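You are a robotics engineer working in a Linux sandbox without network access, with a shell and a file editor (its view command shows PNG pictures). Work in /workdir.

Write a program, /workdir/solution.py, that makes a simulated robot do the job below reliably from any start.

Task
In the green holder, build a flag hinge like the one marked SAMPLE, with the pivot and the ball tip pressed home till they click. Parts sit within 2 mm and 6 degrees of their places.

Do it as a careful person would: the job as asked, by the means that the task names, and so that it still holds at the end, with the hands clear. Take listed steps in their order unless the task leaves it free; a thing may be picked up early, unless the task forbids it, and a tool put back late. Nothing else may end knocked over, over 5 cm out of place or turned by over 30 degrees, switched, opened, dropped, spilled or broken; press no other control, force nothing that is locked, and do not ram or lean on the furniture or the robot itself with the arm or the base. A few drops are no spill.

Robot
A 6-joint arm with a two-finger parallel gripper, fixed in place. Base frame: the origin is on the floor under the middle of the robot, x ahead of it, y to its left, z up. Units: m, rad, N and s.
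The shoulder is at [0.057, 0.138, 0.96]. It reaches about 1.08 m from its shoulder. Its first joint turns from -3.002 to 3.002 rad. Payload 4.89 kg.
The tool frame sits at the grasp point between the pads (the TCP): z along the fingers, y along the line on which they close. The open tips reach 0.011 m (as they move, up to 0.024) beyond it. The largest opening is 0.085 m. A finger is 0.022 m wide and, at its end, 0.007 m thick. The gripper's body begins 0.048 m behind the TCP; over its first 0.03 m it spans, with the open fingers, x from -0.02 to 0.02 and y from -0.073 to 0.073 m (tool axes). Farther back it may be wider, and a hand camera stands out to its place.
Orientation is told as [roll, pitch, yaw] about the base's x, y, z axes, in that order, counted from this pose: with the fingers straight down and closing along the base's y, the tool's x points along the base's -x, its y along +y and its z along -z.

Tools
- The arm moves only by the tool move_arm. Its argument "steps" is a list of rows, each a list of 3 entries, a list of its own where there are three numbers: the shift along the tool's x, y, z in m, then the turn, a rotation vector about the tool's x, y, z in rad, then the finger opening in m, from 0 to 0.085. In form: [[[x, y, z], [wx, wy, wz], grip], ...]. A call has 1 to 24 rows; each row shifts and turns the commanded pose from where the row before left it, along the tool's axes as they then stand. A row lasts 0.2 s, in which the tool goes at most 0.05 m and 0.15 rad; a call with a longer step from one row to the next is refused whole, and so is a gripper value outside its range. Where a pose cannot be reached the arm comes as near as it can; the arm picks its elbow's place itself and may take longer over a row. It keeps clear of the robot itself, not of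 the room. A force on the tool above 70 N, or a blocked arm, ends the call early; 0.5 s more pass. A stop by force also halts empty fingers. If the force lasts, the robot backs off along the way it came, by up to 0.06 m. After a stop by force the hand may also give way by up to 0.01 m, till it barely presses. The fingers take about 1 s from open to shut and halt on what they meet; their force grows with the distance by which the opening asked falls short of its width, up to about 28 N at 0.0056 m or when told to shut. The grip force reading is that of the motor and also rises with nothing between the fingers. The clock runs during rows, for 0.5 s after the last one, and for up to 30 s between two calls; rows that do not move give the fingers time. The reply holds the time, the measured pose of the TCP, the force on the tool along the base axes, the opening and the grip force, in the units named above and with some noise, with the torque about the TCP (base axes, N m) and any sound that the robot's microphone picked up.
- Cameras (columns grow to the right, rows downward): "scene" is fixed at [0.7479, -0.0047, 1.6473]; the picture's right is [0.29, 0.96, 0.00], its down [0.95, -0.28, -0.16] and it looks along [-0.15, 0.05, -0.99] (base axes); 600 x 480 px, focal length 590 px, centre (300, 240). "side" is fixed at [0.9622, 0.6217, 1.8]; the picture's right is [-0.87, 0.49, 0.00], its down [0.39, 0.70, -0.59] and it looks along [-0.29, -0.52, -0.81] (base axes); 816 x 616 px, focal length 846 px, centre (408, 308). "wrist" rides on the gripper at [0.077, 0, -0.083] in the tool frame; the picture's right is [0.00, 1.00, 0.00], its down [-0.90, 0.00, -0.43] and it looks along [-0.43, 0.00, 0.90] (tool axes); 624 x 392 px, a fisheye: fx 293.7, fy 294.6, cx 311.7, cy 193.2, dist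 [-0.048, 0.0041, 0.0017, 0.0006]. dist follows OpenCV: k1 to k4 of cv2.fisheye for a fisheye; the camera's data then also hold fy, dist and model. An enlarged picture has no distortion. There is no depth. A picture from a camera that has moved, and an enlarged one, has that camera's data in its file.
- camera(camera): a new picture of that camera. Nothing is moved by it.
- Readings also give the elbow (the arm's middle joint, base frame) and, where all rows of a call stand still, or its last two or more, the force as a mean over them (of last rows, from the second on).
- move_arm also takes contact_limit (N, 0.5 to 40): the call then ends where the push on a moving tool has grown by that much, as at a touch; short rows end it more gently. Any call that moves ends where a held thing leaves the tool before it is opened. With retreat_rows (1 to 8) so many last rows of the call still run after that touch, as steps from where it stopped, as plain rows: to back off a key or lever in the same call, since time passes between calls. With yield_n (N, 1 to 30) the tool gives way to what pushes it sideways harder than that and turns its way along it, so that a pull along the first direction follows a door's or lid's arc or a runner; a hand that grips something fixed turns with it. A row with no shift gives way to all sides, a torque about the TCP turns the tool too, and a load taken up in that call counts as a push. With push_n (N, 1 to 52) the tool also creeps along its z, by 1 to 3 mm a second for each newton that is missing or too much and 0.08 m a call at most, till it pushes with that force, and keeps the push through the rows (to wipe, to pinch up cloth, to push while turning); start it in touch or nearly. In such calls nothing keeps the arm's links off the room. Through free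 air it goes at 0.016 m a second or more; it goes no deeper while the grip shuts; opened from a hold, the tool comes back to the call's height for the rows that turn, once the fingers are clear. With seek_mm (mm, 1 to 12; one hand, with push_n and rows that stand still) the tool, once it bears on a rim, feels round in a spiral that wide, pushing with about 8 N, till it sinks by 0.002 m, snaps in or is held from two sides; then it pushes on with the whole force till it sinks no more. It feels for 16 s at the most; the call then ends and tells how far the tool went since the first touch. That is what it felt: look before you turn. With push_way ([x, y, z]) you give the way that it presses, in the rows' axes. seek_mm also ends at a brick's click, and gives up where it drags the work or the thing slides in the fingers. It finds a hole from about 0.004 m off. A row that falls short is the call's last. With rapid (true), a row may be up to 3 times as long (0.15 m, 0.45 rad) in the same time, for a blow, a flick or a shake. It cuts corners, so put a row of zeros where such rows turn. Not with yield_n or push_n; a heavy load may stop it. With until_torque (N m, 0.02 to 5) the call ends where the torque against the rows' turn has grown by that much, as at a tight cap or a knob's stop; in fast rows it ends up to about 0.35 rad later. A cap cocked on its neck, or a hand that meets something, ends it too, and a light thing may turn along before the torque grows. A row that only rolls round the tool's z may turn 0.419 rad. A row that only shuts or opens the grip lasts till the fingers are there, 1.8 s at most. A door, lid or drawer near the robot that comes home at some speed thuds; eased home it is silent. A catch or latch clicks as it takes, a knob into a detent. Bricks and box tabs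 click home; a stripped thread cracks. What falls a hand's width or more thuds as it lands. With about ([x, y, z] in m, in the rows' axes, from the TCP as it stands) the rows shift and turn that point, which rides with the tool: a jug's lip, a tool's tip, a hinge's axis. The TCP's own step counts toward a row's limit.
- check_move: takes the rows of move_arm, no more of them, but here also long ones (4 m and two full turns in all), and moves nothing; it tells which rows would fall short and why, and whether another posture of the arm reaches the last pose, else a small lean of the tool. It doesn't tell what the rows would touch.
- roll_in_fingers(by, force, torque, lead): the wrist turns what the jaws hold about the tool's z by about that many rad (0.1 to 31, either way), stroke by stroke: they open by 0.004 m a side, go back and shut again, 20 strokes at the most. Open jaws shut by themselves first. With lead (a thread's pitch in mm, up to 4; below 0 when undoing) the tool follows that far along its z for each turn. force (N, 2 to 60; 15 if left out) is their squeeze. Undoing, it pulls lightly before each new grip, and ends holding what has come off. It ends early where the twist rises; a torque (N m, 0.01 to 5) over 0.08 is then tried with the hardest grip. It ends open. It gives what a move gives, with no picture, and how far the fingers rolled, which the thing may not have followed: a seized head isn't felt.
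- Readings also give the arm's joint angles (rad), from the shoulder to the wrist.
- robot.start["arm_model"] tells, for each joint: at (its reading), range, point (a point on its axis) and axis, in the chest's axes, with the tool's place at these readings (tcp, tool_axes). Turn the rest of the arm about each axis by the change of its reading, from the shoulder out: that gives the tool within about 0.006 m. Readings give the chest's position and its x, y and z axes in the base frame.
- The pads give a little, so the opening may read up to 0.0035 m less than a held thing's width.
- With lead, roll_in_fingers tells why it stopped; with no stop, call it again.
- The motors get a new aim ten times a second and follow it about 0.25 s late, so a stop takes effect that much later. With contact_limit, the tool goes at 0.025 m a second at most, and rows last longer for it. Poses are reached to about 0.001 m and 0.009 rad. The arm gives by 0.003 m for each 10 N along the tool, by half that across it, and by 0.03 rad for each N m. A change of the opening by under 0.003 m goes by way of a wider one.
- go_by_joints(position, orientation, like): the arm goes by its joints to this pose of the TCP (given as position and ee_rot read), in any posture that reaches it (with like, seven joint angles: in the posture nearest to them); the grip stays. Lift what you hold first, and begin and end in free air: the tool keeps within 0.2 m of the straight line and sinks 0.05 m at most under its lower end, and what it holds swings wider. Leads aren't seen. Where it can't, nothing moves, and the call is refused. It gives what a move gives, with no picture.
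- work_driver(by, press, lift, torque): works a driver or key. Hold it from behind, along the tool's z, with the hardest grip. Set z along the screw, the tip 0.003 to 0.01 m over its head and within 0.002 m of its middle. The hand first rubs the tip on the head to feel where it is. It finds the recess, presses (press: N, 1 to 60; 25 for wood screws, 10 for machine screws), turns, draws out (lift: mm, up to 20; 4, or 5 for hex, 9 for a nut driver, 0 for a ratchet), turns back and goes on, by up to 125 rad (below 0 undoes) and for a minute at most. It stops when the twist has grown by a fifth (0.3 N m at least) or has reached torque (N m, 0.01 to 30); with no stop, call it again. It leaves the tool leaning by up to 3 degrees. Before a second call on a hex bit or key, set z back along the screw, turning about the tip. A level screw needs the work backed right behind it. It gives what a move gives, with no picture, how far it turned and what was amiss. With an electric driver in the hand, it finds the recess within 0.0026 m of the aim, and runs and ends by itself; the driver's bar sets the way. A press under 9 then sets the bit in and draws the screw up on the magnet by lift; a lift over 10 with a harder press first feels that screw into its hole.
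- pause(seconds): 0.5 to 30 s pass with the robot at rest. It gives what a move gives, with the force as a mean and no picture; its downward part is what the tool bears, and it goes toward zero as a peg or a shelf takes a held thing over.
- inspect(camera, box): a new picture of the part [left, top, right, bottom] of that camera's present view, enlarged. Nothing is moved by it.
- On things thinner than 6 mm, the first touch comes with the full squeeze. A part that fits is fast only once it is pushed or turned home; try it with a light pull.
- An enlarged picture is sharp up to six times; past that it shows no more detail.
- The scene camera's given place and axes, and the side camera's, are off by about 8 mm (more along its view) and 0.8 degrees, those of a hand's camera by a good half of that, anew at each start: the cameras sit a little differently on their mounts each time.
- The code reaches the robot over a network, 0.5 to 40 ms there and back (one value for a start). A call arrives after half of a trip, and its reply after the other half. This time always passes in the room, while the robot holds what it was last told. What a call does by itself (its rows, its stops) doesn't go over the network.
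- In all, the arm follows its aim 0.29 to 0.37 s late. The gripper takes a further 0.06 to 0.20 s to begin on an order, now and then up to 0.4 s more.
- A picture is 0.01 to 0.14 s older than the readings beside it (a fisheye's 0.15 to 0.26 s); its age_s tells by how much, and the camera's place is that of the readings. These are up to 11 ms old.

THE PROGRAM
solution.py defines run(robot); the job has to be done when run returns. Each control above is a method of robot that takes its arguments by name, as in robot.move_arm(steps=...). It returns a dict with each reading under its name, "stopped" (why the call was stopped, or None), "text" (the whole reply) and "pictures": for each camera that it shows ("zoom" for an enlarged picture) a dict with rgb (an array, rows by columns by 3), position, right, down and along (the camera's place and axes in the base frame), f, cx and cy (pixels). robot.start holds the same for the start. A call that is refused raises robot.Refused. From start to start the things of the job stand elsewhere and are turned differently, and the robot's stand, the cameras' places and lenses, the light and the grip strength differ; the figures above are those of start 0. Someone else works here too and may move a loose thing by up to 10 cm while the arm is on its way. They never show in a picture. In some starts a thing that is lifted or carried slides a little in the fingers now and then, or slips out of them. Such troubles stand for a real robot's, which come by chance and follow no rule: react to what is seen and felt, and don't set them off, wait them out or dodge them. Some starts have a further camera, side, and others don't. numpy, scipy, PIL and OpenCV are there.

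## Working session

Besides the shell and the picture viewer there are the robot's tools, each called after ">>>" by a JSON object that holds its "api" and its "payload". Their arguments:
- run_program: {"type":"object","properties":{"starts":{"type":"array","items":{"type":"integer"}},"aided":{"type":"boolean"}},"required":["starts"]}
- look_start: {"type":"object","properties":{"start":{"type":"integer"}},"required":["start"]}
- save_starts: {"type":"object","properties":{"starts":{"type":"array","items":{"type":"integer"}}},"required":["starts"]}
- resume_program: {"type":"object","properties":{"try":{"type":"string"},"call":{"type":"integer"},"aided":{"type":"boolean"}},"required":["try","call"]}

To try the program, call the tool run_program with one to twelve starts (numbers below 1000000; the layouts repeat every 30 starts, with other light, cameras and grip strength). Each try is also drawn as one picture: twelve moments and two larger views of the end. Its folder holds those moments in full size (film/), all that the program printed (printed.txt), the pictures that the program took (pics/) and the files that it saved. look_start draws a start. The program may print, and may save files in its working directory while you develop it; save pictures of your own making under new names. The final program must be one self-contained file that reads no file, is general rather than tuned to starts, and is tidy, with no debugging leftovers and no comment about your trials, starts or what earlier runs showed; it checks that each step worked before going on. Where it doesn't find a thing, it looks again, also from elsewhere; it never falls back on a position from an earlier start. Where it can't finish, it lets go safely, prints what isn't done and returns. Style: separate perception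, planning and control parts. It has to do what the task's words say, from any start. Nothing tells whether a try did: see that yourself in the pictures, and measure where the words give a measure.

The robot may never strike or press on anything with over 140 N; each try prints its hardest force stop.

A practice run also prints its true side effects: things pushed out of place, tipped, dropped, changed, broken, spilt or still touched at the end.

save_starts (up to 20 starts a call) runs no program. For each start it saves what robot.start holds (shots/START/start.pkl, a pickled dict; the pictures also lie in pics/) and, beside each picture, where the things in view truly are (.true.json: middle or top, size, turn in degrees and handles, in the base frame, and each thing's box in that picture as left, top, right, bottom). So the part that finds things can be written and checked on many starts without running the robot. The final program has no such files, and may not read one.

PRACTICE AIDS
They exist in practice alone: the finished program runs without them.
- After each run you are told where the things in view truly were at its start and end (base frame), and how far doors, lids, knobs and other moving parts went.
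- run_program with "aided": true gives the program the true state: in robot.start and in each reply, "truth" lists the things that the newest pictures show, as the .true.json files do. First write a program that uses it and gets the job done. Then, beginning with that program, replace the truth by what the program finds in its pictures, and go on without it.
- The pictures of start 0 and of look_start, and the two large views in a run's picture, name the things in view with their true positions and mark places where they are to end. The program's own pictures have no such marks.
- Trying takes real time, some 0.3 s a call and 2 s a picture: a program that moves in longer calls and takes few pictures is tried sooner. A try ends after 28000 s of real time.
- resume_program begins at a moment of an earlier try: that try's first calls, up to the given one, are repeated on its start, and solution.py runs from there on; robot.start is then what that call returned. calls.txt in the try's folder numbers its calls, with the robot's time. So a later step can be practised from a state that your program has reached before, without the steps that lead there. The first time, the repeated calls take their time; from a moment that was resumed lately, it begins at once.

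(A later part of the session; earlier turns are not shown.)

View /workdir/pics/a.png

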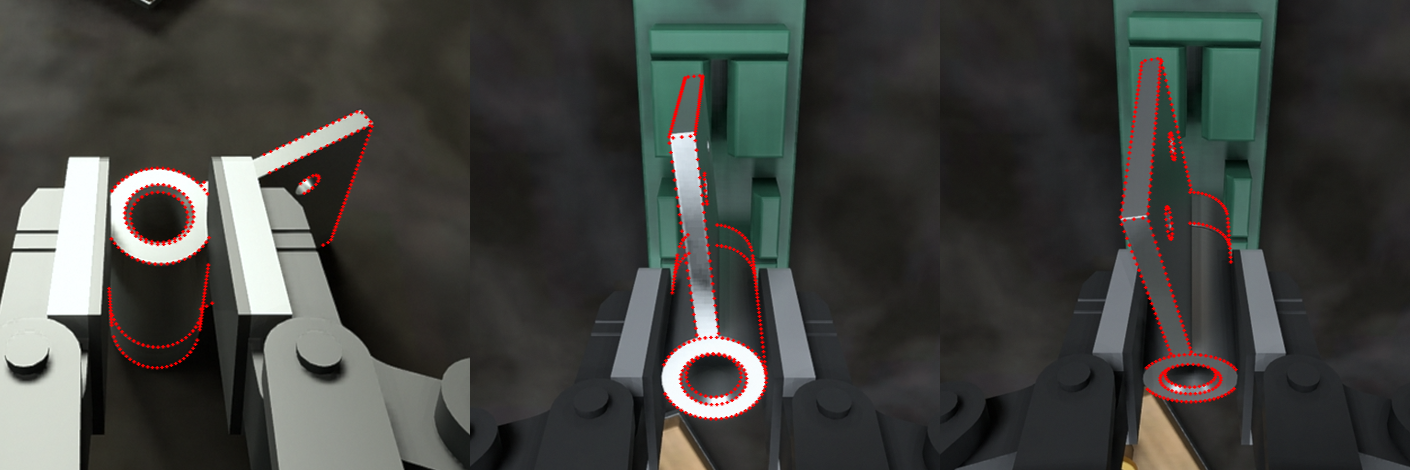

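```bash
cd /workdir/dev; wc -l s0*.py x_dev.py; cat mk.sh; cat s00_head.py s01_models.py
```

```text
  283 s00_head.py
  131 s01_models.py
  282 s02_fit.py
  282 s03_find.py
  334 s04_plan.py
  114 s05_arm.py
  344 s06_job.py
   79 x_dev.py
 1849 total
#!/bin/bash
# usage: mk.sh [extra files]  -> solution.py
cd /workdir/dev; cat s[0-9][0-9]_*.py "$@" > ../solution.py
"""Builds a flag hinge in the green holder.

From the bottom up the hinge is: short wing, pivot (pressed home), washer, ball race, washer,
long wing (its leaf opposite the short one) and ball tip (pressed home).

The file has five parts: geometry and part models, perception, planning, control, and the job.
Lengths are in metres; a pose is a 4 x 4 matrix in the robot's base frame.
"""
import functools
import itertools

import cv2
import numpy as np
from scipy import ndimage
from scipy.optimize import least_squares
from scipy.spatial.transform import Rotation

MM = 1e-3
EX, EY, EZ = np.eye(3)


class Trouble(Exception):
    """A step did not work out; the caller may look again and retry."""


# ======================================================================================
# Geometry and part models
# ======================================================================================

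def unit(v):
    v = np.asarray(v, float)
    return v / np.maximum(np.linalg.norm(v, axis=-1, keepdims=True), 1e-12)


def turn(vector):
    """Rotation matrix of a rotation vector."""
    return cv2.Rodrigues(np.array(vector, float))[0]


def turn_vector(rotation):
    return Rotation.from_matrix(rotation).as_rotvec()


def pose(rotation=None, at=(0, 0, 0)):
    out = np.eye(4)
    if rotation is not None:
        out[:3, :3] = rotation
    out[:3, 3] = at
    return out


def inverse(p):
    return pose(p[:3, :3].T, -p[:3, :3].T @ p[:3, 3])


def carry(p, points):
    """The points, given in the frame p, in the frame that p is given in."""
    return np.asarray(points, float) @ p[:3, :3].T + p[:3, 3]


def shifted(p, by):
    return pose(p[:3, :3], p[:3, 3] + by)


def frame(z, x):
    """Rotation with this z axis whose x axis is as near to x as can be."""
    z = unit(z)
    x = unit(np.asarray(x, float) - z * np.dot(x, z))
    return np.column_stack([x, np.cross(z, x), z])


def level(angle):
    return np.array([np.cos(angle), np.sin(angle), 0.0])


def heading(v):
    return float(np.arctan2(v[1], v[0]))


def wrap(angle):
    return (angle + np.pi) % (2 * np.pi) - np.pi


def angle_between(a, b):
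    return float(np.arccos(np.clip(np.dot(unit(a), unit(b)), -1, 1)))


def tilt(p):
    return angle_between(p[:3, 2], EZ)


def gap(a, b):
    """Distance and angle between two poses."""
    return (float(np.linalg.norm(a[:3, 3] - b[:3, 3])),
            float(np.linalg.norm(turn_vector(a[:3, :3].T @ b[:3, :3]))))


def between(a, b, share):
    rotation = a[:3, :3] @ turn(share * turn_vector(a[:3, :3].T @ b[:3, :3]))
    return pose(rotation, a[:3, 3] + share * (b[:3, 3] - a[:3, 3]))


class Shape:
    """A rigid thing in its own frame, described in millimetres.

    It holds sampled edges with the normals of the faces that meet there, turned surfaces whose
    outlines depend on the viewpoint, and convex solids for hiding edges and keeping clear.
    """

    def __init__(self, name, spacing=1.5):
        self.name = name
        self.spacing = spacing
        self.edges = np.zeros((0, 4, 3))    # point, tangent and two face normals
        self.sharp = np.zeros(0, bool)      # a rounded edge shows only as an outline
        self.cones = []                     # r0, z0, r1, z1 about the z axis
        self.balls = []                     # radius, height of the centre
        self.solids = []                    # outward normals, offsets, centre, bounding radius
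        self.skin = np.zeros((0, 3))        # points spread over the surface

    def _add_edges(self, points, tangents, first, second, sharp=True):
        self.sharp = np.append(self.sharp, [sharp] * len(points))
        rows = np.broadcast_arrays(points * MM, unit(tangents), unit(first), unit(second))
        self.edges = np.concatenate([self.edges, np.stack(rows, axis=1)])

    def _add_solid(self, normals, offsets, skin):
        centre = (skin.min(0) + skin.max(0)) / 2
        radius = np.linalg.norm(skin - centre, axis=1).max()
        self.solids.append((np.array(normals, float), np.array(offsets, float) * MM,
                            centre * MM, radius * MM))
        self.skin = np.concatenate([self.skin, skin * MM])

    def line(self, a, b, first, second):
        a, b = np.array(a, float), np.array(b, float)
        count = max(2, round(np.linalg.norm(b - a) / self.spacing))
        share = (np.arange(count)[:, None] + 0.5) / count
        self._add_edges(a + share * (b - a), b - a, first, second)
        return self

    def circle(self, radius, centre, first, second, axis=EZ, sharp=True):
        """A round edge; the face normals are given as (outward, along the axis)."""
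        count = max(10, round(2 * np.pi * radius / (0.7 * self.spacing)))
        angles = (np.arange(count) + 0.5) * 2 * np.pi / count
        out = np.column_stack([np.cos(angles), np.sin(angles), 0 * angles]) @ frame(axis, EX).T
        self._add_edges(np.array(centre, float) + radius * out, np.cross(axis, out),
                        first[0] * out + first[1] * axis, second[0] * out + second[1] * axis, sharp)
        return self

    def rod(self, radius, z0, z1, x=0.0, y=0.0):
        """A solid cylinder along z."""
        out = np.array([level(a) for a in np.arange(16) * np.pi / 8])
        heights = np.linspace(z0, z1, int((z1 - z0) / 6) + 2)
        skin = np.concatenate([radius * out + [x, y, z] for z in heights])
        self._add_solid([*out, EZ, -EZ], [*(radius + out @ [x, y, 0]), z1, -z0], skin)
        return self

    def block(self, xs, ys, zs):
        """A solid box."""
        axes = [np.linspace(a, b, int((b - a) / 6) + 2) for a, b in (xs, ys, zs)]
        grid = np.stack(np.meshgrid(*axes), -1).reshape(-1, 3)
        low, high = np.array([xs, ys, zs], float).T
        outer = (np.isclose(grid, low) | np.isclose(grid, high)).any(axis=1)
        self._add_solid([*np.eye(3), *-np.eye(3)], [*high, *-low], grid[outer])
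        return self

    def box(self, xs, ys, zs, without=()):
        """A solid box with its edges, less those of the faces named like '-z' in without."""
        spans = np.array([xs, ys, zs], float)
        for i, j in ((0, 1), (0, 2), (1, 2)):
            for u, v in itertools.product((0, 1), repeat=2):
                if {"-+"[u] + "xyz"[i], "-+"[v] + "xyz"[j]} & set(without):
                    continue
                ends = spans.T.copy()
                ends[:, i], ends[:, j] = spans[i, u], spans[j, v]
                self.line(*ends, np.eye(3)[i] * (2 * u - 1), np.eye(3)[j] * (2 * v - 1))
        return self.block(xs, ys, zs)

    def turned(self, profile, rounded=False):
        """The edges and outlines of a profile of (radius, z), run with the material on its left."""
        profile = np.array(profile, float)
        steps = np.diff(profile, axis=0)
        normals = unit(np.column_stack([steps[:, 1], -steps[:, 0]]))
        for i in range(1, len(profile) - 1):
            first, second = normals[i - 1:i + 1]
            sharp = not rounded or min(first[0], second[0]) < 0.5
            self.circle(profile[i, 0], (0, 0, profile[i, 1]), first, second, sharp=sharp)
        for i, step in enumerate(steps):
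            if step[1] > 2.5:
                self.cones.append(np.concatenate(profile[i:i + 2]) * MM)
        return self

    def ball(self, radius, z):
        self.balls.append((radius * MM, z * MM))
        out = unit([d for d in itertools.product((-1, 0, 1), repeat=3) if any(d)])
        self._add_solid(out, 0.96 * radius + out[:, 2] * z, radius * out + [0, 0, z])
        return self

    def bounds(self):
        """The middle of the finished shape and its radius about that."""
        middle = (self.skin.min(0) + self.skin.max(0)) / 2
        return middle, float(np.linalg.norm(self.skin - middle, axis=1).max())

    def outline(self, eye):
        """Points and tangents of the edges and outlines that face an eye in the shape's frame."""
        rays = unit(eye - self.edges[:, 0])
        faces = np.einsum("ij,ikj->ik", rays, self.edges[:, 2:])
        facing = (faces.max(axis=1) > 0.06) & (self.sharp | (faces.min(axis=1) < 0))
        points, tangents = [self.edges[facing, 0]], [self.edges[facing, 1]]
        away, bearing = np.hypot(eye[0], eye[1]), heading(eye)
        for r0, z0, r1, z1 in self.cones:
            grazing = r0 + (r1 - r0) * (eye[2] - z0) / (z1 - z0)
            if abs(grazing) < 0.95 * away:
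                count = max(2, round((z1 - z0) / MM / self.spacing))
                share = (np.arange(count)[:, None] + 0.5) / count
                for side in (-1, 1):
                    out = level(bearing + side * np.arccos(grazing / away))
                    a, b = r0 * out + z0 * EZ, r1 * out + z1 * EZ
                    points.append(a + share * (b - a))
                    tangents.append(np.tile(unit(b - a), (count, 1)))
        for radius, z in self.balls:
            ray = eye - z * EZ
            sine = radius / np.linalg.norm(ray)
            axes = frame(ray, np.cross(ray, [0.3, 0.5, 0.1]))
            angles = np.arange(0, 2 * np.pi, 0.7 * self.spacing * MM / radius)
            out = np.column_stack([np.cos(angles), np.sin(angles)]) @ axes[:, :2].T
            points.append(z * EZ + radius * (sine * axes[:, 2] + np.sqrt(1 - sine ** 2) * out))
            tangents.append(np.cross(axes[:, 2], out))
        return np.concatenate(points), np.concatenate(tangents)

    def hides(self, points, eye, shrink):
        """Which points the solids, made smaller by shrink, hide from the eye (own frame)."""
        hidden = np.zeros(len(points), bool)
        rays = eye - points
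        for normals, offsets, centre, radius in self.solids:
            if (normals @ eye - offsets).max() < 12 * MM:
                continue    # the camera's own housing
            near = np.flatnonzero(np.linalg.norm(np.cross(unit(rays), centre - points), axis=1) < radius)
            room = offsets - shrink - points[near] @ normals.T
            rate = rays[near] @ normals.T
            limit = room / np.where(np.abs(rate) < 1e-12, 1e-12, rate)
            enter = np.where(rate <= -1e-12, limit, 0).max(axis=1, initial=0)
            leave = np.where(rate > -1e-12, limit, 1).min(axis=1, initial=1)
            hidden[near[enter < leave]] = True
        return hidden

    def distance(self, points):
        """Lower bound of each point's distance from the solids (own frame); negative inside."""
        return np.min([(points @ n.T - d).max(axis=1) for n, d, _, _ in self.solids], axis=0)


class Body:
    """A shape at a pose."""

    def __init__(self, shape, where, quality=0.0):
        self.shape, self.pose, self.quality = shape, where, quality

    @property
    def at(self):
        return self.pose[:3, 3]

    @property
    def middle(self):
        return carry(self.pose, self.shape.bounds[0])

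    @property
    def radius(self):
        return self.shape.bounds[1]

    def skin(self):
        return carry(self.pose, self.shape.skin)

    def distance(self, points):
        return self.shape.distance(carry(inverse(self.pose), points))

    def turned(self, vector, about):
        """The body turned by a rotation vector about a point, both given in its own frame."""
        rotation = turn(vector)
        return Body(self.shape, self.pose @ pose(rotation, about - rotation @ about), self.quality)

    def within(self, outer):
        """The body, given in the frame outer, in the frame that outer is given in."""
        return Body(self.shape, outer @ self.pose, self.quality)


KNUCKLE = 46            # height of a wing's knuckle, mm
BORE_FLOOR = 12         # height of the bottom of the short wing's blind bore, mm
PIVOT_LENGTH = 105
BOARD_TOP = 10          # thickness of the wooden boards, mm
HOLDER_FLOOR = 8        # thickness of the holder's base, mm
HOLDER_WALL = 16


def wing_shape(name, length, leaf, holes, blind):
    """Knuckle along z from its lower end, leaf along x."""
    mouth = [(6.25, KNUCKLE), (5.25, KNUCKLE - 1), (5.25, KNUCKLE - 2)]
    foot = [(0, 0)] if blind else [(r, KNUCKLE - z) for r, z in mouth[::-1]]
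    shape = Shape(name).turned([*foot, (10, 0), (10, KNUCKLE), *mouth]).rod(10, 0, KNUCKLE)
    shape.box((10, length), (-2, 2), leaf, without=["-x"])
    for (x, z), side in itertools.product(holes, (-1, 1)):
        shape.circle(2.9, (x, 2 * side, z), (0, side), (0, side), EY)
    if blind:
        shape.circle(10, (0, 0, BORE_FLOOR - 1), (1, 0), (1, 0))
    return shape


def ring_shape(name, radius, height):
    profile = [(5.25, 1), (5.8, 0), (radius, 0), (radius, height), (5.8, height), (5.25, height - 1)]
    return Shape(name, 1.0).turned(profile).rod(radius, 0, height)


def pivot_shape():
    shape = Shape("pivot").turned([(0, 0), (3.8, 0), (5, 1.2), (5, 94), (4.3, 95), (0, 95)], rounded=True)
    shape.turned([(3.5, 95), (3.5, 103.7), (2.3, PIVOT_LENGTH), (0, PIVOT_LENGTH)], rounded=True)
    return shape.rod(5, 0, 95).rod(3.5, 95, PIVOT_LENGTH)


def tip_shape():
    shape = Shape("ball tip", 1.0).turned([(3.7, 1), (4.4, 0), (10, 0), (10, 9.7), (8, 11.2)])
    return shape.rod(10, 0, 10).ball(9, 21.3)


def holder_shape():
    """Origin on the floor of the pocket under the knuckle's axis, x along the leaf's slot."""
    shape = Shape("holder", 2.0).box((-41.8, 79.8), (-23.8, 23.8), (-HOLDER_FLOOR, 0))
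    wall = (0, HOLDER_WALL + 0.2)
    for side in (-1, 1):
        shape.box((-10.25, 10.25), sorted((12.4 * side, 18 * side)), wall, without=["-z"])
        shape.box((22.3, 48.4), sorted((4.35 * side, 18 * side)), wall, without=["-z"])
        shape.box(sorted((19 + 31.5 * side, 19 + 37 * side)), (-18, 18), wall, without=["-z"])
        for x0, x1 in ((-18, 10), (22, 56)):
            shape.line((x0, 18 * side, 0), (x1, 18 * side, 0), side * EY, side * EY)
        shape.line((19 + 37 * side, -18, 0), (19 + 37 * side, 18, 0), side * EX, side * EX)
        bolt = [[19 + 50.1 * side, 0, 4] + 6.1 * level(np.pi * (2 * i + 1) / 6) for i in range(7)]
        for a, b in itertools.pairwise(bolt):
            shape.line(a, b, EZ, EZ)
        shape.rod(6, 0, 4, x=19 + 50.1 * side)
    return shape


RING_PEGS = [(-46, -22, 20), (0, -22, 20), (46, -22, 20)]     # seats on the parts board, mm
PIVOT_SOCKET = (-35, 27, BOARD_TOP)


def parts_board_shape():
    shape = Shape("parts board", 3.0).box((-70, 70), (-50, 50), (0, BOARD_TOP), without=["-z"])
    shape.box((-50, -20), (12, 42), (BOARD_TOP, 45.3), without=["-z"])
    for x, y, z in RING_PEGS:
        shape.rod(7, BOARD_TOP, z, x, y)
    return shape


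def peg_board_shape():
    """Origin on the bench under the board's one peg."""
    shape = Shape("peg board", 3.0).box((-97, 27), (-74, 26), (0, BOARD_TOP), without=["-z"])
    return shape.turned([(4.5, BOARD_TOP), (4.5, 36), (0, 36)]).rod(4.5, BOARD_TOP, 36)


def sample_shape():
    """Origin on the bench under the hinge's axis, x along the short wing's leaf."""
    foot = 30
    shape = Shape("sample", 3.0).box((-80, 57), (-20, 20), (0, foot), without=["-z"])
    shape.turned([(10, foot), (10, foot + 116), (8, foot + 117.5)]).rod(10, foot, foot + 116)
    shape.box((10, 48), (-2, 2), (foot, foot + 46), without=["-x", "-z"])
    shape.box((-78, -10), (-2, 2), (foot + 64, foot + 102), without=["+x"])
    return shape.ball(9, foot + 127.3)


SHORT = wing_shape("short wing", 48, (0, KNUCKLE), [(34.2, 12), (34.2, 34)], blind=True)
LONG = wing_shape("long wing", 78, (4, 42), [(30.2, 23), (64.4, 13), (64.4, 33)], blind=False)
WASHER = ring_shape("washer", 9.85, 3)
RACE = ring_shape("ball race", 10, 7.6)
PIVOT = pivot_shape()
TIP = tip_shape()
HOLDER = holder_shape()
PARTS_BOARD = parts_board_shape()
PEG_BOARD = peg_board_shape()
SAMPLE = sample_shape()
WINGS = (SHORT, LONG)
RINGS = (WASHER, RACE)
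ROUND = (WASHER, RACE, PIVOT, TIP)
PRESSED = (PIVOT, TIP)

# The hinge from the bottom up: each part with the height of its lower end in the holder, mm.
HINGE = [(SHORT, 0), (PIVOT, BORE_FLOOR), (WASHER, 46), (RACE, 49), (WASHER, 57), (LONG, 60),
         (TIP, 107)]

WIDEST = 0.085          # largest finger opening
PAD = 11                # half the width of a finger, mm


def finger_reach(opening):
    """How far the finger tips stand out beyond the TCP."""
    return np.sqrt(57.15 ** 2 - max(opening / MM / 2 - 6.2, 0) ** 2) * MM - 33.15 * MM


@functools.lru_cache(maxsize=None)
def hand_shape(opening_mm):
    """The gripper with its camera and the last link of the arm, in the tool frame."""
    tip, half = finger_reach(opening_mm * MM) / MM, opening_mm / 2
    shape = Shape("hand")
    for side in (-1, 1):
        def across(inner, outer):
            return sorted((side * inner, side * outer))
        shape.block((-PAD, PAD), across(half, half + 7), (tip - 38, tip))
        shape.block((-8, 8), across(half + 7, half + 13), (tip - 38, tip - 7))
        shape.block((-18, 18), across(half + 2, half + 29), (tip - 56, tip - 38))
    shape.block((-20, 20), (-58 - half * 0.4, 58 + half * 0.4), (-100, -48))
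    shape.block((-55, -30), (-16, 16), (-126, -84)).block((38, 101), (-16, 16), (-132, -84))
    return shape.rod(40, -215, -100)


def hand(tool, opening):
    return Body(hand_shape(round(opening / MM)), tool)
```

```bash
cd /workdir/dev; cat s02_fit.py
```

```text
# ======================================================================================
# Perception: pictures, and fitting shapes to their edges
# ======================================================================================

NOMINAL_MOUNT = pose(frame([-0.4303, 0, 0.9027], EY), [0.0769, 0, -0.0829])
BINS = 8                # number of edge directions that are told apart
PICTURE_JITTER = 0.12 * MM


class Mount:
    """The wrist camera's pose in the tool frame; all its pictures share one."""

    def __init__(self):
        self.pose = NOMINAL_MOUNT.copy()


def gradients(rgb, blur):
    """Colour structure tensor (xx, xy, yy) and the strength that counts as an edge."""
    smooth = cv2.GaussianBlur(rgb.astype(np.float32), (0, 0), blur)
    gx, gy = (cv2.Sobel(smooth, cv2.CV_32F, *d, scale=0.125) for d in ((1, 0), (0, 1)))
    tensor = np.dstack([(gx * gx).mean(2), (gx * gy).mean(2), (gy * gy).mean(2)])
    strength = np.sqrt(tensor[::3, ::3, 0] + tensor[::3, ::3, 2])
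    return tensor, max(1.3, 2.2 * float(np.median(strength[strength > 0.01])))


def edge_maps(rgb, tolerance, valid=None):
    """For each edge direction, how near each pixel is to such an edge (0 to 255)."""
    tensor, floor = gradients(rgb, 0.8)
    xx, xy, yy = cv2.split(tensor)
    strength = np.sqrt(xx + yy)
    angle = 0.5 * np.arctan2(2 * xy, xx - yy)
    steps = [(16 * strength * f(angle)).astype(np.int16) for f in (np.cos, np.sin)]
    ridge = cv2.Canny(*steps, 16 * floor, 16 * floor, L2gradient=True) > 0
    ridge &= strength > 1.5 * cv2.GaussianBlur(strength, (0, 0), 4) - 6
    if valid is not None:
        ridge &= valid
    maps = np.zeros((BINS, *ridge.shape), np.uint8)
    for k in range(BINS):
        along = ridge & (np.abs(np.cos(angle - k * np.pi / BINS)) > np.cos(0.85 * np.pi / BINS))
        for edges, worth in ((along, 150), (along & (strength > 2.5 * floor), 255)):
            away = cv2.distanceTransform((~edges).astype(np.uint8), cv2.DIST_L2, 3)
            near = worth * np.clip(1 - (np.minimum(away, tolerance) / tolerance) ** 2, 0, 1)
            maps[k] = np.maximum(maps[k], near.astype(np.uint8))
    return maps


def direction_bin(normals):
    return np.round(np.arctan2(normals[:, 1], normals[:, 0]) * BINS / np.pi).astype(int) % BINS


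class View:
    """An undistorted picture from the wrist camera."""

    def __init__(self, picture, tool, opening, mount):
        self.rgb, self.f = picture["rgb"], picture["f"]
        self.centre = np.array([picture["cx"], picture["cy"]]) - 0.5
        self.size = np.array(self.rgb.shape[1::-1])
        self.tool, self.opening, self.mount = tool, opening, mount
        self.hand = hand(tool, opening)
        self.tensor, self.floor = gradients(self.rgb, 0.9)
        self._maps = {}

    @property
    def eye(self):
        return self.tool @ self.mount.pose

    def project(self, points):
        local = carry(inverse(self.eye), points)
        return self.f * local[..., :2] / np.maximum(local[..., 2:], 1e-3) + self.centre

    def inside(self, pixels, margin=2):
        return ((pixels > margin) & (pixels < self.size - 1 - margin)).all(axis=-1)

    def scale(self, point):
        """Pixels per metre at a point."""
        return self.f / max(carry(inverse(self.eye), point)[2], 1e-3)

    def unhidden(self, points, others):
        eye = self.eye[:3, 3]
        seen = np.ones(len(points), bool)
        for other in (self.hand, *others):
            back = inverse(other.pose)
            shrink = -0.2 * MM if other is self.hand else 0.6 * MM
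            seen &= ~other.shape.hides(carry(back, points), carry(back, eye), shrink)
        return seen

    def outline(self, body, others=()):
        """The body's visible edge points (own frame), their pixels and their picture normals."""
        eye = carry(inverse(body.pose), self.eye[:3, 3])
        points, tangents = body.shape.outline(eye)
        world = carry(body.pose, points)
        pixels = self.project(world)
        step = self.project(world + MM * tangents @ body.pose[:3, :3].T) - pixels
        keep = self.inside(pixels) & (np.linalg.norm(step, axis=1) > 0.2 * MM * self.scale(body.at))
        keep[keep] = ~body.shape.hides(points[keep], eye, 1.1 * MM)
        keep[keep] = self.unhidden(world[keep], others)
        return points[keep], pixels[keep], unit(step[keep])[:, ::-1] * [-1, 1]

    def edges_across(self, pixels, normals, reach):
        """Offsets and weights of the three best edges along each normal, within reach pixels."""
        steps = np.arange(-int(reach) - 1, int(reach) + 2)
        grid = (pixels[:, None] + steps[:, None] * normals[:, None]).astype(np.float32)
        xx, xy, yy = cv2.split(cv2.remap(self.tensor, grid, None, cv2.INTER_LINEAR))
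        nx, ny = normals[:, :1], normals[:, 1:]
        across = nx * nx * xx + 2 * nx * ny * xy + ny * ny * yy
        strength = np.sqrt(np.maximum(across - 3 * (xx + yy - across), 0))
        before, here, after = strength[:, :-2], strength[:, 1:-1], strength[:, 2:]
        peak = (here >= before) & (here > after) & (here > self.floor)
        offset = steps[1:-1] + 0.5 * (before - after) / np.minimum(before - 2 * here + after, -1e-6)
        weight = np.where(peak, np.minimum(here / (10 * self.floor), 1) ** 0.6, 0)
        best = np.argsort(-weight * np.exp(-(steps[1:-1] / reach) ** 2), axis=1)[:, :3]
        weight = np.take_along_axis(weight, best, 1)
        return np.where(weight > 0, np.take_along_axis(offset, best, 1), 0), weight

    def maps(self, point, tolerance):
        """Edge maps for things near a point, and the factor by which they are reduced."""
        scale = self.scale(point)
        factor = min(1.0, round(2.5 / (scale * MM), 1) or 0.1)
        key = factor, max(2, round(tolerance * scale * factor))
        if key not in self._maps:
            small = cv2.resize(self.rgb, None, fx=factor, fy=factor, interpolation=cv2.INTER_AREA)
            self._maps[key] = edge_maps(small, key[1])
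        return self._maps[key], factor

    def colours(self, points, others=()):
        """The colours at those of the points that are in view."""
        pixels = self.project(points)
        pixels = np.round(pixels[self.inside(pixels) & self.unhidden(points, others)]).astype(int)
        return self.rgb[pixels[:, 1], pixels[:, 0]].astype(float)


def shift_scores(views, body, shifts, others=(), tolerance=1.2 * MM):
    """For each shift of the body, the share of its outline that falls on edges."""
    total, count = np.zeros(len(shifts)), 1e-9
    for view in views:
        points, _, normals = view.outline(body, others)
        if len(points) < 8:
            continue
        pick = np.linspace(0, len(points) - 1, min(len(points), 140)).astype(int)
        maps, factor = view.maps(body.middle, tolerance)
        pixels = (view.project(carry(body.pose, points[pick]) + shifts[:, None]) + 0.5) * factor
        pixels = np.clip(pixels.astype(int), 0, np.array(maps.shape[:0:-1]) - 1)
        total += maps[direction_bin(normals[pick]), pixels[..., 1], pixels[..., 0]].sum(axis=1) / 255
        count += len(pick)
    return total / count


def lattice(spans, step, axes=np.eye(3)):
    """Shifts on a grid that runs from -span to span along each of the axes (columns)."""
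    ticks = [np.arange(-int(span / step), int(span / step) + 1) * step for span in spans]
    return np.stack(np.meshgrid(*ticks), -1).reshape(-1, 3) @ axes.T


def best_shift(views, body, shifts, others=()):
    scores = shift_scores(views, body, shifts, others)
    best = int(np.argmax(scores - 2 * np.linalg.norm(shifts, axis=1)))
    return Body(body.shape, shifted(body.pose, shifts[best]), float(scores[best]))


class Matches:
    """Edge points of a body in one view, with the picture's edges near them."""

    def __init__(self, view, body, reach, others=()):
        self.view = view
        self.points, self.pixels, self.normals = view.outline(body, others)
        self.scale = view.scale(body.middle)
        self.reach = max(2.5, reach * self.scale)
        self.offsets = self.weights = np.zeros((0, 3))
        if len(self.points):
            self.offsets, self.weights = view.edges_across(self.pixels, self.normals, self.reach)

    def pull(self, where, jitter, sharpness):
        """Residuals (pixels), their weights, and their gradients by the points' places."""
        eye = self.view.eye
        world = carry(where, self.points)
        local = carry(inverse(eye), world)
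        moved = self.view.project(world) + jitter * self.scale - self.pixels
        misses = (moved * self.normals).sum(axis=1)[:, None] - self.offsets
        spread = max(0.6, self.reach / sharpness)
        belief = self.weights * np.exp(-0.5 * (misses / spread) ** 2)
        total = belief.sum(axis=1) + 1e-12
        residuals = (belief * misses).sum(axis=1) / total
        weights = total / (total + 0.15) / (4 * spread ** 2)
        depthwise = -(self.normals * local[:, :2]).sum(axis=1) / local[:, 2]
        slopes = np.column_stack([self.normals, depthwise]) * (self.view.f / local[:, 2:])
        return world, residuals, weights, slopes @ eye[:3, :3].T

    def support(self):
        """How many of the points have an edge right at them."""
        close = np.abs(self.offsets) < max(1.2, 0.3 * MM * self.scale)
        return float(np.minimum((self.weights * close).max(axis=1, initial=0) * 2.5, 1).sum())


class Doubt:
    """How far a body may be from its guessed pose: along and about three axes (columns).

    The axes meet at a point of the body (own frame), by default its middle.
    """

    def __init__(self, along, about, axes=np.eye(3), point=None):
        self.axes, self.point = axes, point
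        self.weights = 1 / np.concatenate([np.broadcast_to(along, 3), np.broadcast_to(about, 3)]) ** 2

    def centre(self, body):
        return body.middle if self.point is None else carry(body.pose, self.point)


def adjust(matches, body, guess, doubt, jitters, mount=None, sharpness=(2, 2.5, 3, 4, 5)):
    """Gauss-Newton steps on the body's pose, each picture's small jitter and perhaps the mount."""
    size = 12 + jitters.size
    prior = np.concatenate([doubt.weights, [(8 * MM) ** -2] * 3, [0.015 ** -2] * 3,
                            [PICTURE_JITTER ** -2] * jitters.size])
    for sharp in sharpness:
        middle = doubt.centre(body)
        state = np.zeros(size)
        state[:3] = (middle - doubt.centre(guess)) @ doubt.axes
        state[3:6] = turn_vector(body.pose[:3, :3] @ guess.pose[:3, :3].T) @ doubt.axes
        state[12:] = jitters.ravel()
        if mount:
            error = inverse(NOMINAL_MOUNT) @ mount.pose
            state[6:12] = [*error[:3, 3], *turn_vector(error[:3, :3])]
        normal, right = np.diag(prior), -prior * state
        for i, match in enumerate(matches):
            world, residuals, weights, slopes = match.pull(body.pose, jitters[i], sharp)
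            jacobian = np.zeros((len(world), size))
            jacobian[:, :3] = slopes @ doubt.axes
            jacobian[:, 3:6] = np.cross(world - middle, slopes) @ doubt.axes
            jacobian[:, 12 + 2 * i:14 + 2 * i] = match.normals * match.scale
            if mount:
                eye = match.view.eye
                jacobian[:, 6:9] = -slopes @ eye[:3, :3]
                jacobian[:, 9:12] = -np.cross(world - eye[:3, 3], slopes) @ eye[:3, :3]
            normal += jacobian.T @ (jacobian * weights[:, None])
            right -= jacobian.T @ (weights * residuals)
        step = np.linalg.solve(normal, right)
        rotation = turn(doubt.axes @ step[3:6])
        body = Body(body.shape, pose(rotation @ body.pose[:3, :3],
                                     middle + rotation @ (body.at - middle) + doubt.axes @ step[:3]))
        jitters += step[12:].reshape(-1, 2)
        if mount:
            mount.pose = mount.pose @ pose(turn(step[9:12]), step[6:9])
    return body


def quality(views, body, others=()):
    """The share of the body's visible outline that the pictures show."""
    matches = [Matches(view, body, 0.5 * MM, others) for view in views]
    return sum(m.support() for m in matches) / max(sum(len(m.points) for m in matches), 30)


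def fit(views, start, doubt, others=(), reaches=(2.0, 1.2, 0.7, 0.5), guess=None):
    """The pose near start at which the shape's outline lies best on the pictures' edges."""
    body, jitters = start, np.zeros((len(views), 2))
    for reach in reaches:
        matches = [Matches(view, body, reach * MM, others) for view in views]
        body = adjust(matches, body, guess or start, doubt, jitters)
    body.quality = quality(views, body, others)
    return body


def calibrate(views, holders, mount):
    """Sets the mount from the holder as fitted in each view alone; returns the holder."""
    guess = Body(HOLDER, pose(turn(EZ * heading(holders[0].pose[:3, 0])), holders[0].at))
    points = HOLDER.skin[::40]
    pixels = [view.project(carry(holder.pose, points)) for view, holder in zip(views, holders)]

    def misses(x):
        mount.pose = NOMINAL_MOUNT @ pose(turn(x[3:6]), x[:3])
        world = carry(shifted(guess.pose @ pose(turn(EZ * x[9])), x[6:9]), points)
        return np.concatenate([(view.project(world) - seen).ravel() for view, seen in zip(views, pixels)]
                              + [x[:3] / (4 * MM), x[3:6] / 0.008])

    x = least_squares(misses, np.zeros(10)).x
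    misses(x)
    holder = Body(HOLDER, shifted(guess.pose @ pose(turn(EZ * x[9])), x[6:9]))
    doubt, jitters = Doubt(20 * MM, (0.002, 0.002, 0.2)), np.zeros((len(views), 2))
    for reach in (1.2, 0.8, 0.6, 0.5):
        matches = [Matches(view, holder, reach * MM) for view in views]
        holder = adjust(matches, holder, guess, doubt, jitters, mount)
    holder.quality = quality(views, holder)
    return holder
```

```bash
cd /workdir/dev; cat s03_find.py
```

```text
# ======================================================================================
# Perception: searching the bench
# ======================================================================================

CELL = 2 * MM


class Layers:
    """The level edges that several views show, laid onto level planes round a point.

    An edge gathers the votes of all views only on the plane at its true height.
    """

    def __init__(self, views, centre, half):
        self.views, self.height = views, centre[2]
        self.corner = centre[:2] - half
        self.size = np.round(2 * np.asarray(half) / CELL * np.ones(2)).astype(int)
        self.plans = [self._plan(view) for view in views]
        self.at = functools.cache(self._layer)

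    def _plan(self, view):
        """The view's edge maps as if all that it shows lay on the lowest plane."""
        square = np.array([[0, 0], [200, 0], [200, 200], [0, 200]], np.float32)
        foot = view.eye[:3, 3] + view.eye[:3, 2] * (self.height - view.eye[2, 3]) / view.eye[2, 2]
        start = foot[:2] - 0.4
        places = np.column_stack([foot[:2] + (square - 100) * MM, [self.height] * 4])
        warp = cv2.getPerspectiveTransform(square + 300, view.project(places).astype(np.float32))
        smooth = cv2.GaussianBlur(view.rgb, (0, 0), max(0.01, 0.4 * (view.scale(foot) * MM - 1)))
        flags = cv2.WARP_INVERSE_MAP | cv2.INTER_LINEAR
        picture = cv2.warpPerspective(smooth, warp, (800, 800), flags=flags, borderMode=cv2.BORDER_REPLICATE)
        grid = np.stack([*np.meshgrid(*(start[:, None] + (np.arange(100) * 8 + 3.5) * MM)),
                         np.full((100, 100), self.height)], -1).reshape(-1, 3)
        valid = view.inside(view.project(grid), 6) & view.unhidden(grid, ())
        valid = cv2.resize(valid.reshape(100, 100).astype(np.uint8), (800, 800), interpolation=cv2.INTER_NEAREST)
        maps = edge_maps(picture, 3.5, valid > 0) * valid
        return start, np.dstack([*maps, valid])

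    def _layer(self, step):
        """Votes by edge direction on the plane so many cells above the lowest."""
        total = np.zeros((*self.size[::-1], BINS + 1), np.float32)
        for view, (start, plan) in zip(self.views, self.plans):
            eye = view.eye[:3, 3]
            spread = (eye[2] - self.height) / (eye[2] - self.height - step * CELL)
            offset = (eye[:2] + spread * (self.corner - eye[:2]) - start) / MM
            warp = np.column_stack([np.eye(2) * spread * CELL / MM, offset])
            total += cv2.warpAffine(plan, warp, tuple(self.size), flags=cv2.WARP_INVERSE_MAP)
        votes = total[..., :BINS] - 0.6 * total[..., :BINS].mean(axis=2, keepdims=True)
        votes /= total[..., BINS:] + 0.3
        return np.pad(np.moveaxis(votes, 2, 0), ((0, 0), (64, 64), (64, 64))).astype(np.int16)

    def scores(self, body):
        """For each cell, the best score and yaw of the body when it is moved there and turned."""
        eye = carry(inverse(body.pose), body.middle + 0.5 * EZ)
        points, tangents = body.shape.outline(eye)
        keep = (np.abs(tangents @ body.pose[2, :3]) < 0.45) & ~body.shape.hides(points, eye, 1.1 * MM)
        pick = np.flatnonzero(keep)[np.linspace(0, keep.sum() - 1, 70).astype(int)]
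        points, tangents = carry(body.pose, points[pick]), tangents[pick] @ body.pose[:3, :3].T
        layers = [self.at(round(z / CELL)) for z in points[:, 2]]
        is_round = body.shape in ROUND and tilt(body.pose) < 0.1
        count = 1 if is_round else int(2 * np.pi * np.hypot(*points.T[:2]).max() / (4.5 * MM))
        best, yaws = np.zeros(self.size[::-1], np.int16), np.zeros(self.size[::-1], np.float32)
        width, depth = self.size
        for yaw in np.arange(count) * 2 * np.pi / count:
            cells = np.round(points @ turn(yaw * EZ).T[:, :2] / CELL).astype(int) + 64
            bins = direction_bin(tangents @ turn((yaw + np.pi / 2) * EZ).T)
            total = np.zeros_like(best)
            for layer, k, (x, y) in zip(layers, bins, cells):
                total += layer[k, y:y + depth, x:x + width]
            yaws[total > best] = yaw
            np.maximum(best, total, out=best)
        return best / (255 * len(points)), yaws

    def guesses(self, shape, count, others=()):
        """The likeliest places of a shape that the other things leave free: standing, and lying."""
        found = []
        for lying in (False, True):
            stances = [body for body in resting(shape) if (abs(body.pose[2, 2]) < 0.7) == lying]
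            if stances:
                free = (guess for guess in self._peaks(stances) if not overlaps(guess, others, 4 * MM))
                found += itertools.islice(free, count)
        return found

    def _peaks(self, stances):
        scores, yaws = (np.array(part) for part in zip(*map(self.scores, stances)))
        top = scores.max(axis=0)
        peaks = np.argwhere((top == ndimage.maximum_filter(top, 7)) & (top > 0.1))
        for y, x in sorted(peaks, key=lambda cell: -top[tuple(cell)])[:80]:
            k = scores[:, y, x].argmax()
            place = pose(turn(yaws[k, y, x] * EZ), [*(self.corner + np.array([x, y]) * CELL), self.height])
            yield Body(stances[k].shape, place @ stances[k].pose, top[y, x])


def rested(shape, rotation, lift=0.0):
    """The shape so turned, with its middle over the origin and its lowest point at z = lift."""
    body = Body(shape, pose(rotation))
    return Body(shape, pose(rotation, [*-body.middle[:2], lift - body.skin()[:, 2].min()]))


def resting(shape):
    """The ways in which a shape may rest on the bench or on a board, apart from its yaw."""
    upright, over = np.eye(3), turn(np.pi * EX)
    lying = [turn(side * np.pi / 2 * EX) for side in (1, -1)]
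    if shape is SHORT:
        flat = [upright, over] + [turn(0.167 * EY) @ r for r in lying]
        leaning = [turn(pitch * EY) for pitch in (-0.3, -0.16, 0.16, 0.3)]
    elif shape is LONG:
        flat = [turn(0.058 * EY), turn(0.103 * EY) @ lying[0]]
        leaning = [turn(pitch * EY) for pitch in (-0.17, -0.06, 0.17, 0.28)]
    elif shape in ROUND:
        flat = {PIVOT: [upright, lying[0]], TIP: [upright, turn(1.66 * EX)], RACE: [upright, lying[0]]}.get(shape, [upright])
        leaning = []
    else:
        return [rested(shape, upright)]
    return ([rested(shape, r, lift) for r in flat for lift in (0, BOARD_TOP * MM)]
            + [rested(shape, r) for r in leaning])


def has_colour(views, body, others):
    """Whether the body's upper side shows the colour of its material."""
    skin = body.skin()
    top = skin[skin[:, 2] > skin[:, 2].max() - 3 * MM] if body.shape in RINGS else skin[::5]
    top = top + 0.25 * (body.middle - top) * [1, 1, 0]
    colours = np.concatenate([view.colours(top, others) for view in views])
    if len(colours) < 4:
        return False
    red, green, blue = np.median(colours + 5, axis=0)
    if body.shape is HOLDER:
        return green > 1.2 * red and green > 1.03 * blue
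    if body.shape in RINGS:
        return (green > 165 or min(red, green) > 1.35 * blue) == (body.shape is WASHER)
    return True


def overlaps(body, others, depth=2.5 * MM):
    """Whether the body shares its place with one of the others."""
    skin = body.skin()
    inner = np.concatenate([skin, (skin + body.middle) / 2])
    for other in others:
        apart = np.linalg.norm(other.middle - body.middle)
        if body.shape in ROUND and other.shape in ROUND and apart < 14 * MM:
            return True
        socket = body.shape is PIVOT and other.shape is PARTS_BOARD and tilt(body.pose) < 0.2
        if apart < other.radius + body.radius and not socket and np.mean(other.distance(inner) < -depth) > 0.06:
            return True
    return False


def right_way_round(views, body, others):
    """Settles which end is which, for the shapes whose ends look alike or nearly so."""
    def evidence(option):
        matches = [Matches(view, option, 0.5 * MM, others) for view in views]
        return sum(m.support() - 0.35 * len(m.points) for m in matches)

    other = body.turned(np.pi * (EZ if body.shape is PEG_BOARD else EX), body.shape.bounds[0])
    if body.shape in (SHORT, PIVOT, PEG_BOARD):
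        return max((body, other), key=evidence)
    return other if body.shape in (LONG, *RINGS) and body.pose[2, 2] < 0 else body


def refit(views, guess, others, **options):
    """Fits a body near a guess. Boards and short round parts that seem level are taken to be so."""
    flat = guess.shape not in (*WINGS, *ROUND) or (guess.shape in (*RINGS, TIP) and tilt(guess.pose) < 0.15)
    if flat:
        rotation = frame(EZ, guess.pose[:3, 0])
        guess = Body(guess.shape, pose(rotation, guess.middle - rotation @ guess.shape.bounds[0]))
    return fit(views, guess, Doubt((5 * MM, 5 * MM, 3 * MM), (0.004, 0.004, 0.1) if flat else 0.1), others, **options)


def best_of(views, guesses, others, enough):
    """The guess that, once fitted, the views bear out best; None if none is good enough."""
    found = []
    for guess in guesses:
        seen = [view for view in views if view.inside(view.project(guess.middle), -20)]
        if seen and not overlaps(guess, others, 4 * MM):
            body = refit(seen, guess, others, reaches=(4, 3, 2, 1.5))
            if body.quality > enough and not overlaps(body, others) and has_colour(seen, body, others):
                found.append(right_way_round(seen, body, others))
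    return best(found)


def places_on(views, board, shape, others):
    """Where the parts board may hold a part of a shape."""
    seats = RING_PEGS if shape in RINGS else [PIVOT_SOCKET] if shape is PIVOT else []
    places = [Body(shape, board.pose @ pose(None, np.array(seat) * MM)) for seat in seats]
    if shape is TIP:
        middle = Body(TIP, board.pose @ pose(None, BOARD_TOP * MM * EZ))
        shifts = lattice((0.066, 0.046, 0), 2 * MM, board.pose[:3, :3])
        for shift in shifts[np.argsort(-shift_scores(views, middle, shifts))[:400]]:
            place = Body(TIP, shifted(middle.pose, shift))
            if len(places) < 5 and not overlaps(place, [*others, *places]):
                places.append(place)
    return places


SMALL_TURNS = (0, -0.08, 0.08, -0.16, 0.16, -0.25, 0.25, -0.36, 0.36)


def twists(body):
    """A wing turned a little either way about its knuckle; any other body as it is."""
    return [body.turned(angle * EZ, np.zeros(3)) for angle in SMALL_TURNS] if body.shape in WINGS else [body]


def likeliest(views, guesses, shifts, others, count=3):
    """The guesses that match the edges best once each is shifted to where it does."""
    slid = [best_shift(views, guess, shifts, others) for guess in guesses]
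    return sorted(slid, key=lambda body: -body.quality)[:count]


def best(bodies):
    return max(bodies, key=lambda body: body.quality, default=None)


def find_again(views, body, others):
    """The body as the views show it close to where it was; None if it is not there."""
    guesses = likeliest(views[:1], twists(body), lattice((6 * MM, 6 * MM, 2 * MM), MM), others)
    seen = best(refit(views, guess, others) for guess in guesses)
    if seen.quality < 0.45 or not has_colour(views, seen, others):
        return None
    return right_way_round(views, seen, others) if body.shape in (SHORT, PIVOT) else seen


def find_held(view, held):
    """A part between the pads, in the tool frame, which may have slid or swung since last seen."""
    axes, expected = view.tool[:3, :3], held.within(view.tool)
    pads = carry(inverse(held.pose), (finger_reach(view.opening) - 6 * MM) * EZ)
    doubt = Doubt((0.8 * MM, 0.5 * MM, 4 * MM), (0.03, 0.05, 0.05), axes, pads)
    guesses = likeliest([view], twists(expected), lattice((2 * MM, MM, 8 * MM), MM, axes), (), 2)
    seen = best(fit([view], guess, doubt, guess=Body(held.shape, pose(guess.pose[:3, :3], expected.at)))
                for guess in guesses)
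    if seen.quality < 0.72:
        swung = [twist for angle in (*SMALL_TURNS, -0.5, 0.5, -0.7, 0.7)
                 for twist in twists(expected.turned(angle * held.pose[1, :3], pads))[:5]]
        guesses = likeliest([view], swung, lattice((0.024, 0, 0.024), 1.2 * MM, axes), (), 5)
        far = best(fit([view], guess, Doubt((3 * MM, 0.5 * MM, 3 * MM), 0.07, axes, pads)) for guess in guesses)
        seen = far if far.quality > seen.quality + 0.08 else seen
    return seen.within(inverse(view.tool)) if seen.quality > 0.45 else None


def find_over(views, seat, others):
    """A part at its seat in the hinge or caught anywhere above it; None if it is not there."""
    doubt = Doubt((1.5 * MM, 1.5 * MM, 3 * MM), (0.02, 0.02, 0.1))
    guesses = likeliest(views, twists(seat), lattice((MM, MM, 0.04), MM) + 0.032 * EZ, others)
    seen = best(fit(views, guess, doubt, others) for guess in guesses)
    if seen.quality < 0.65:
        tilted = [seat.turned(angle * axis, np.zeros(3)) for angle in SMALL_TURNS[1:] for axis in (EX, EY)]
        guesses = likeliest(views, tilted, lattice((6 * MM, 6 * MM, 0.03), 1.5 * MM) + 0.03 * EZ, others, 5)
        far = best(fit(views, guess, Doubt(3 * MM, 0.1), others) for guess in guesses)
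        seen = far if far.quality > seen.quality + 0.12 else seen
    there = seen.quality > 0.55 and seen.at[2] > seat.at[2] - 2 * MM and has_colour(views, seen, others)
    return seen if there else None


def is_seated(part, seat):
    """Whether a part is at its seat; a pressed part may still stand a little proud of it."""
    off = part.at - seat.at
    turned = part.shape in WINGS and angle_between(part.pose[:3, 0], seat.pose[:3, 0]) > 0.07
    return (np.hypot(*off[:2]) < 2 * MM and off[2] < (8 if part.shape in PRESSED else 3) * MM
            and tilt(part.pose) < 0.1 and not turned)


class Eyes:
    """Takes enlarged pictures with the wrist camera."""

    def __init__(self, robot, arm):
        self.robot, self.arm, self.mount = robot, arm, Mount()
        self.lens = robot.start["pictures"]["wrist"]

    def look(self, point, radius):
        """A view of a ball round a point, from where the arm stands."""
        ray = carry(inverse(self.arm.tool @ self.mount.pose), point)
        angle, size = angle_between(ray, EZ), np.array(self.lens["rgb"].shape[1::-1])
        bent = angle * np.polyval([*self.lens["dist"][::-1], 1], angle ** 2)
        middle = np.array([self.lens["cx"], self.lens["cy"]]) + self.lens["f"] * bent * unit(ray[:2])
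        half = np.clip(self.lens["f"] * np.arctan(radius / np.linalg.norm(ray)), 52, 150)
        middle = np.clip(middle, half, size - half)
        box = [int(edge) for edge in (*(middle - half), *(middle + half))]
        reply = self.robot.inspect(camera="wrist", box=box)
        self.arm.listen(reply)
        picture = reply["pictures"]["zoom"]
        rotation = frame(picture["along"], picture["right"]) @ NOMINAL_MOUNT[:3, :3].T
        return View(picture, pose(rotation, self.arm.tool[:3, 3]), self.arm.opening, self.mount)
```

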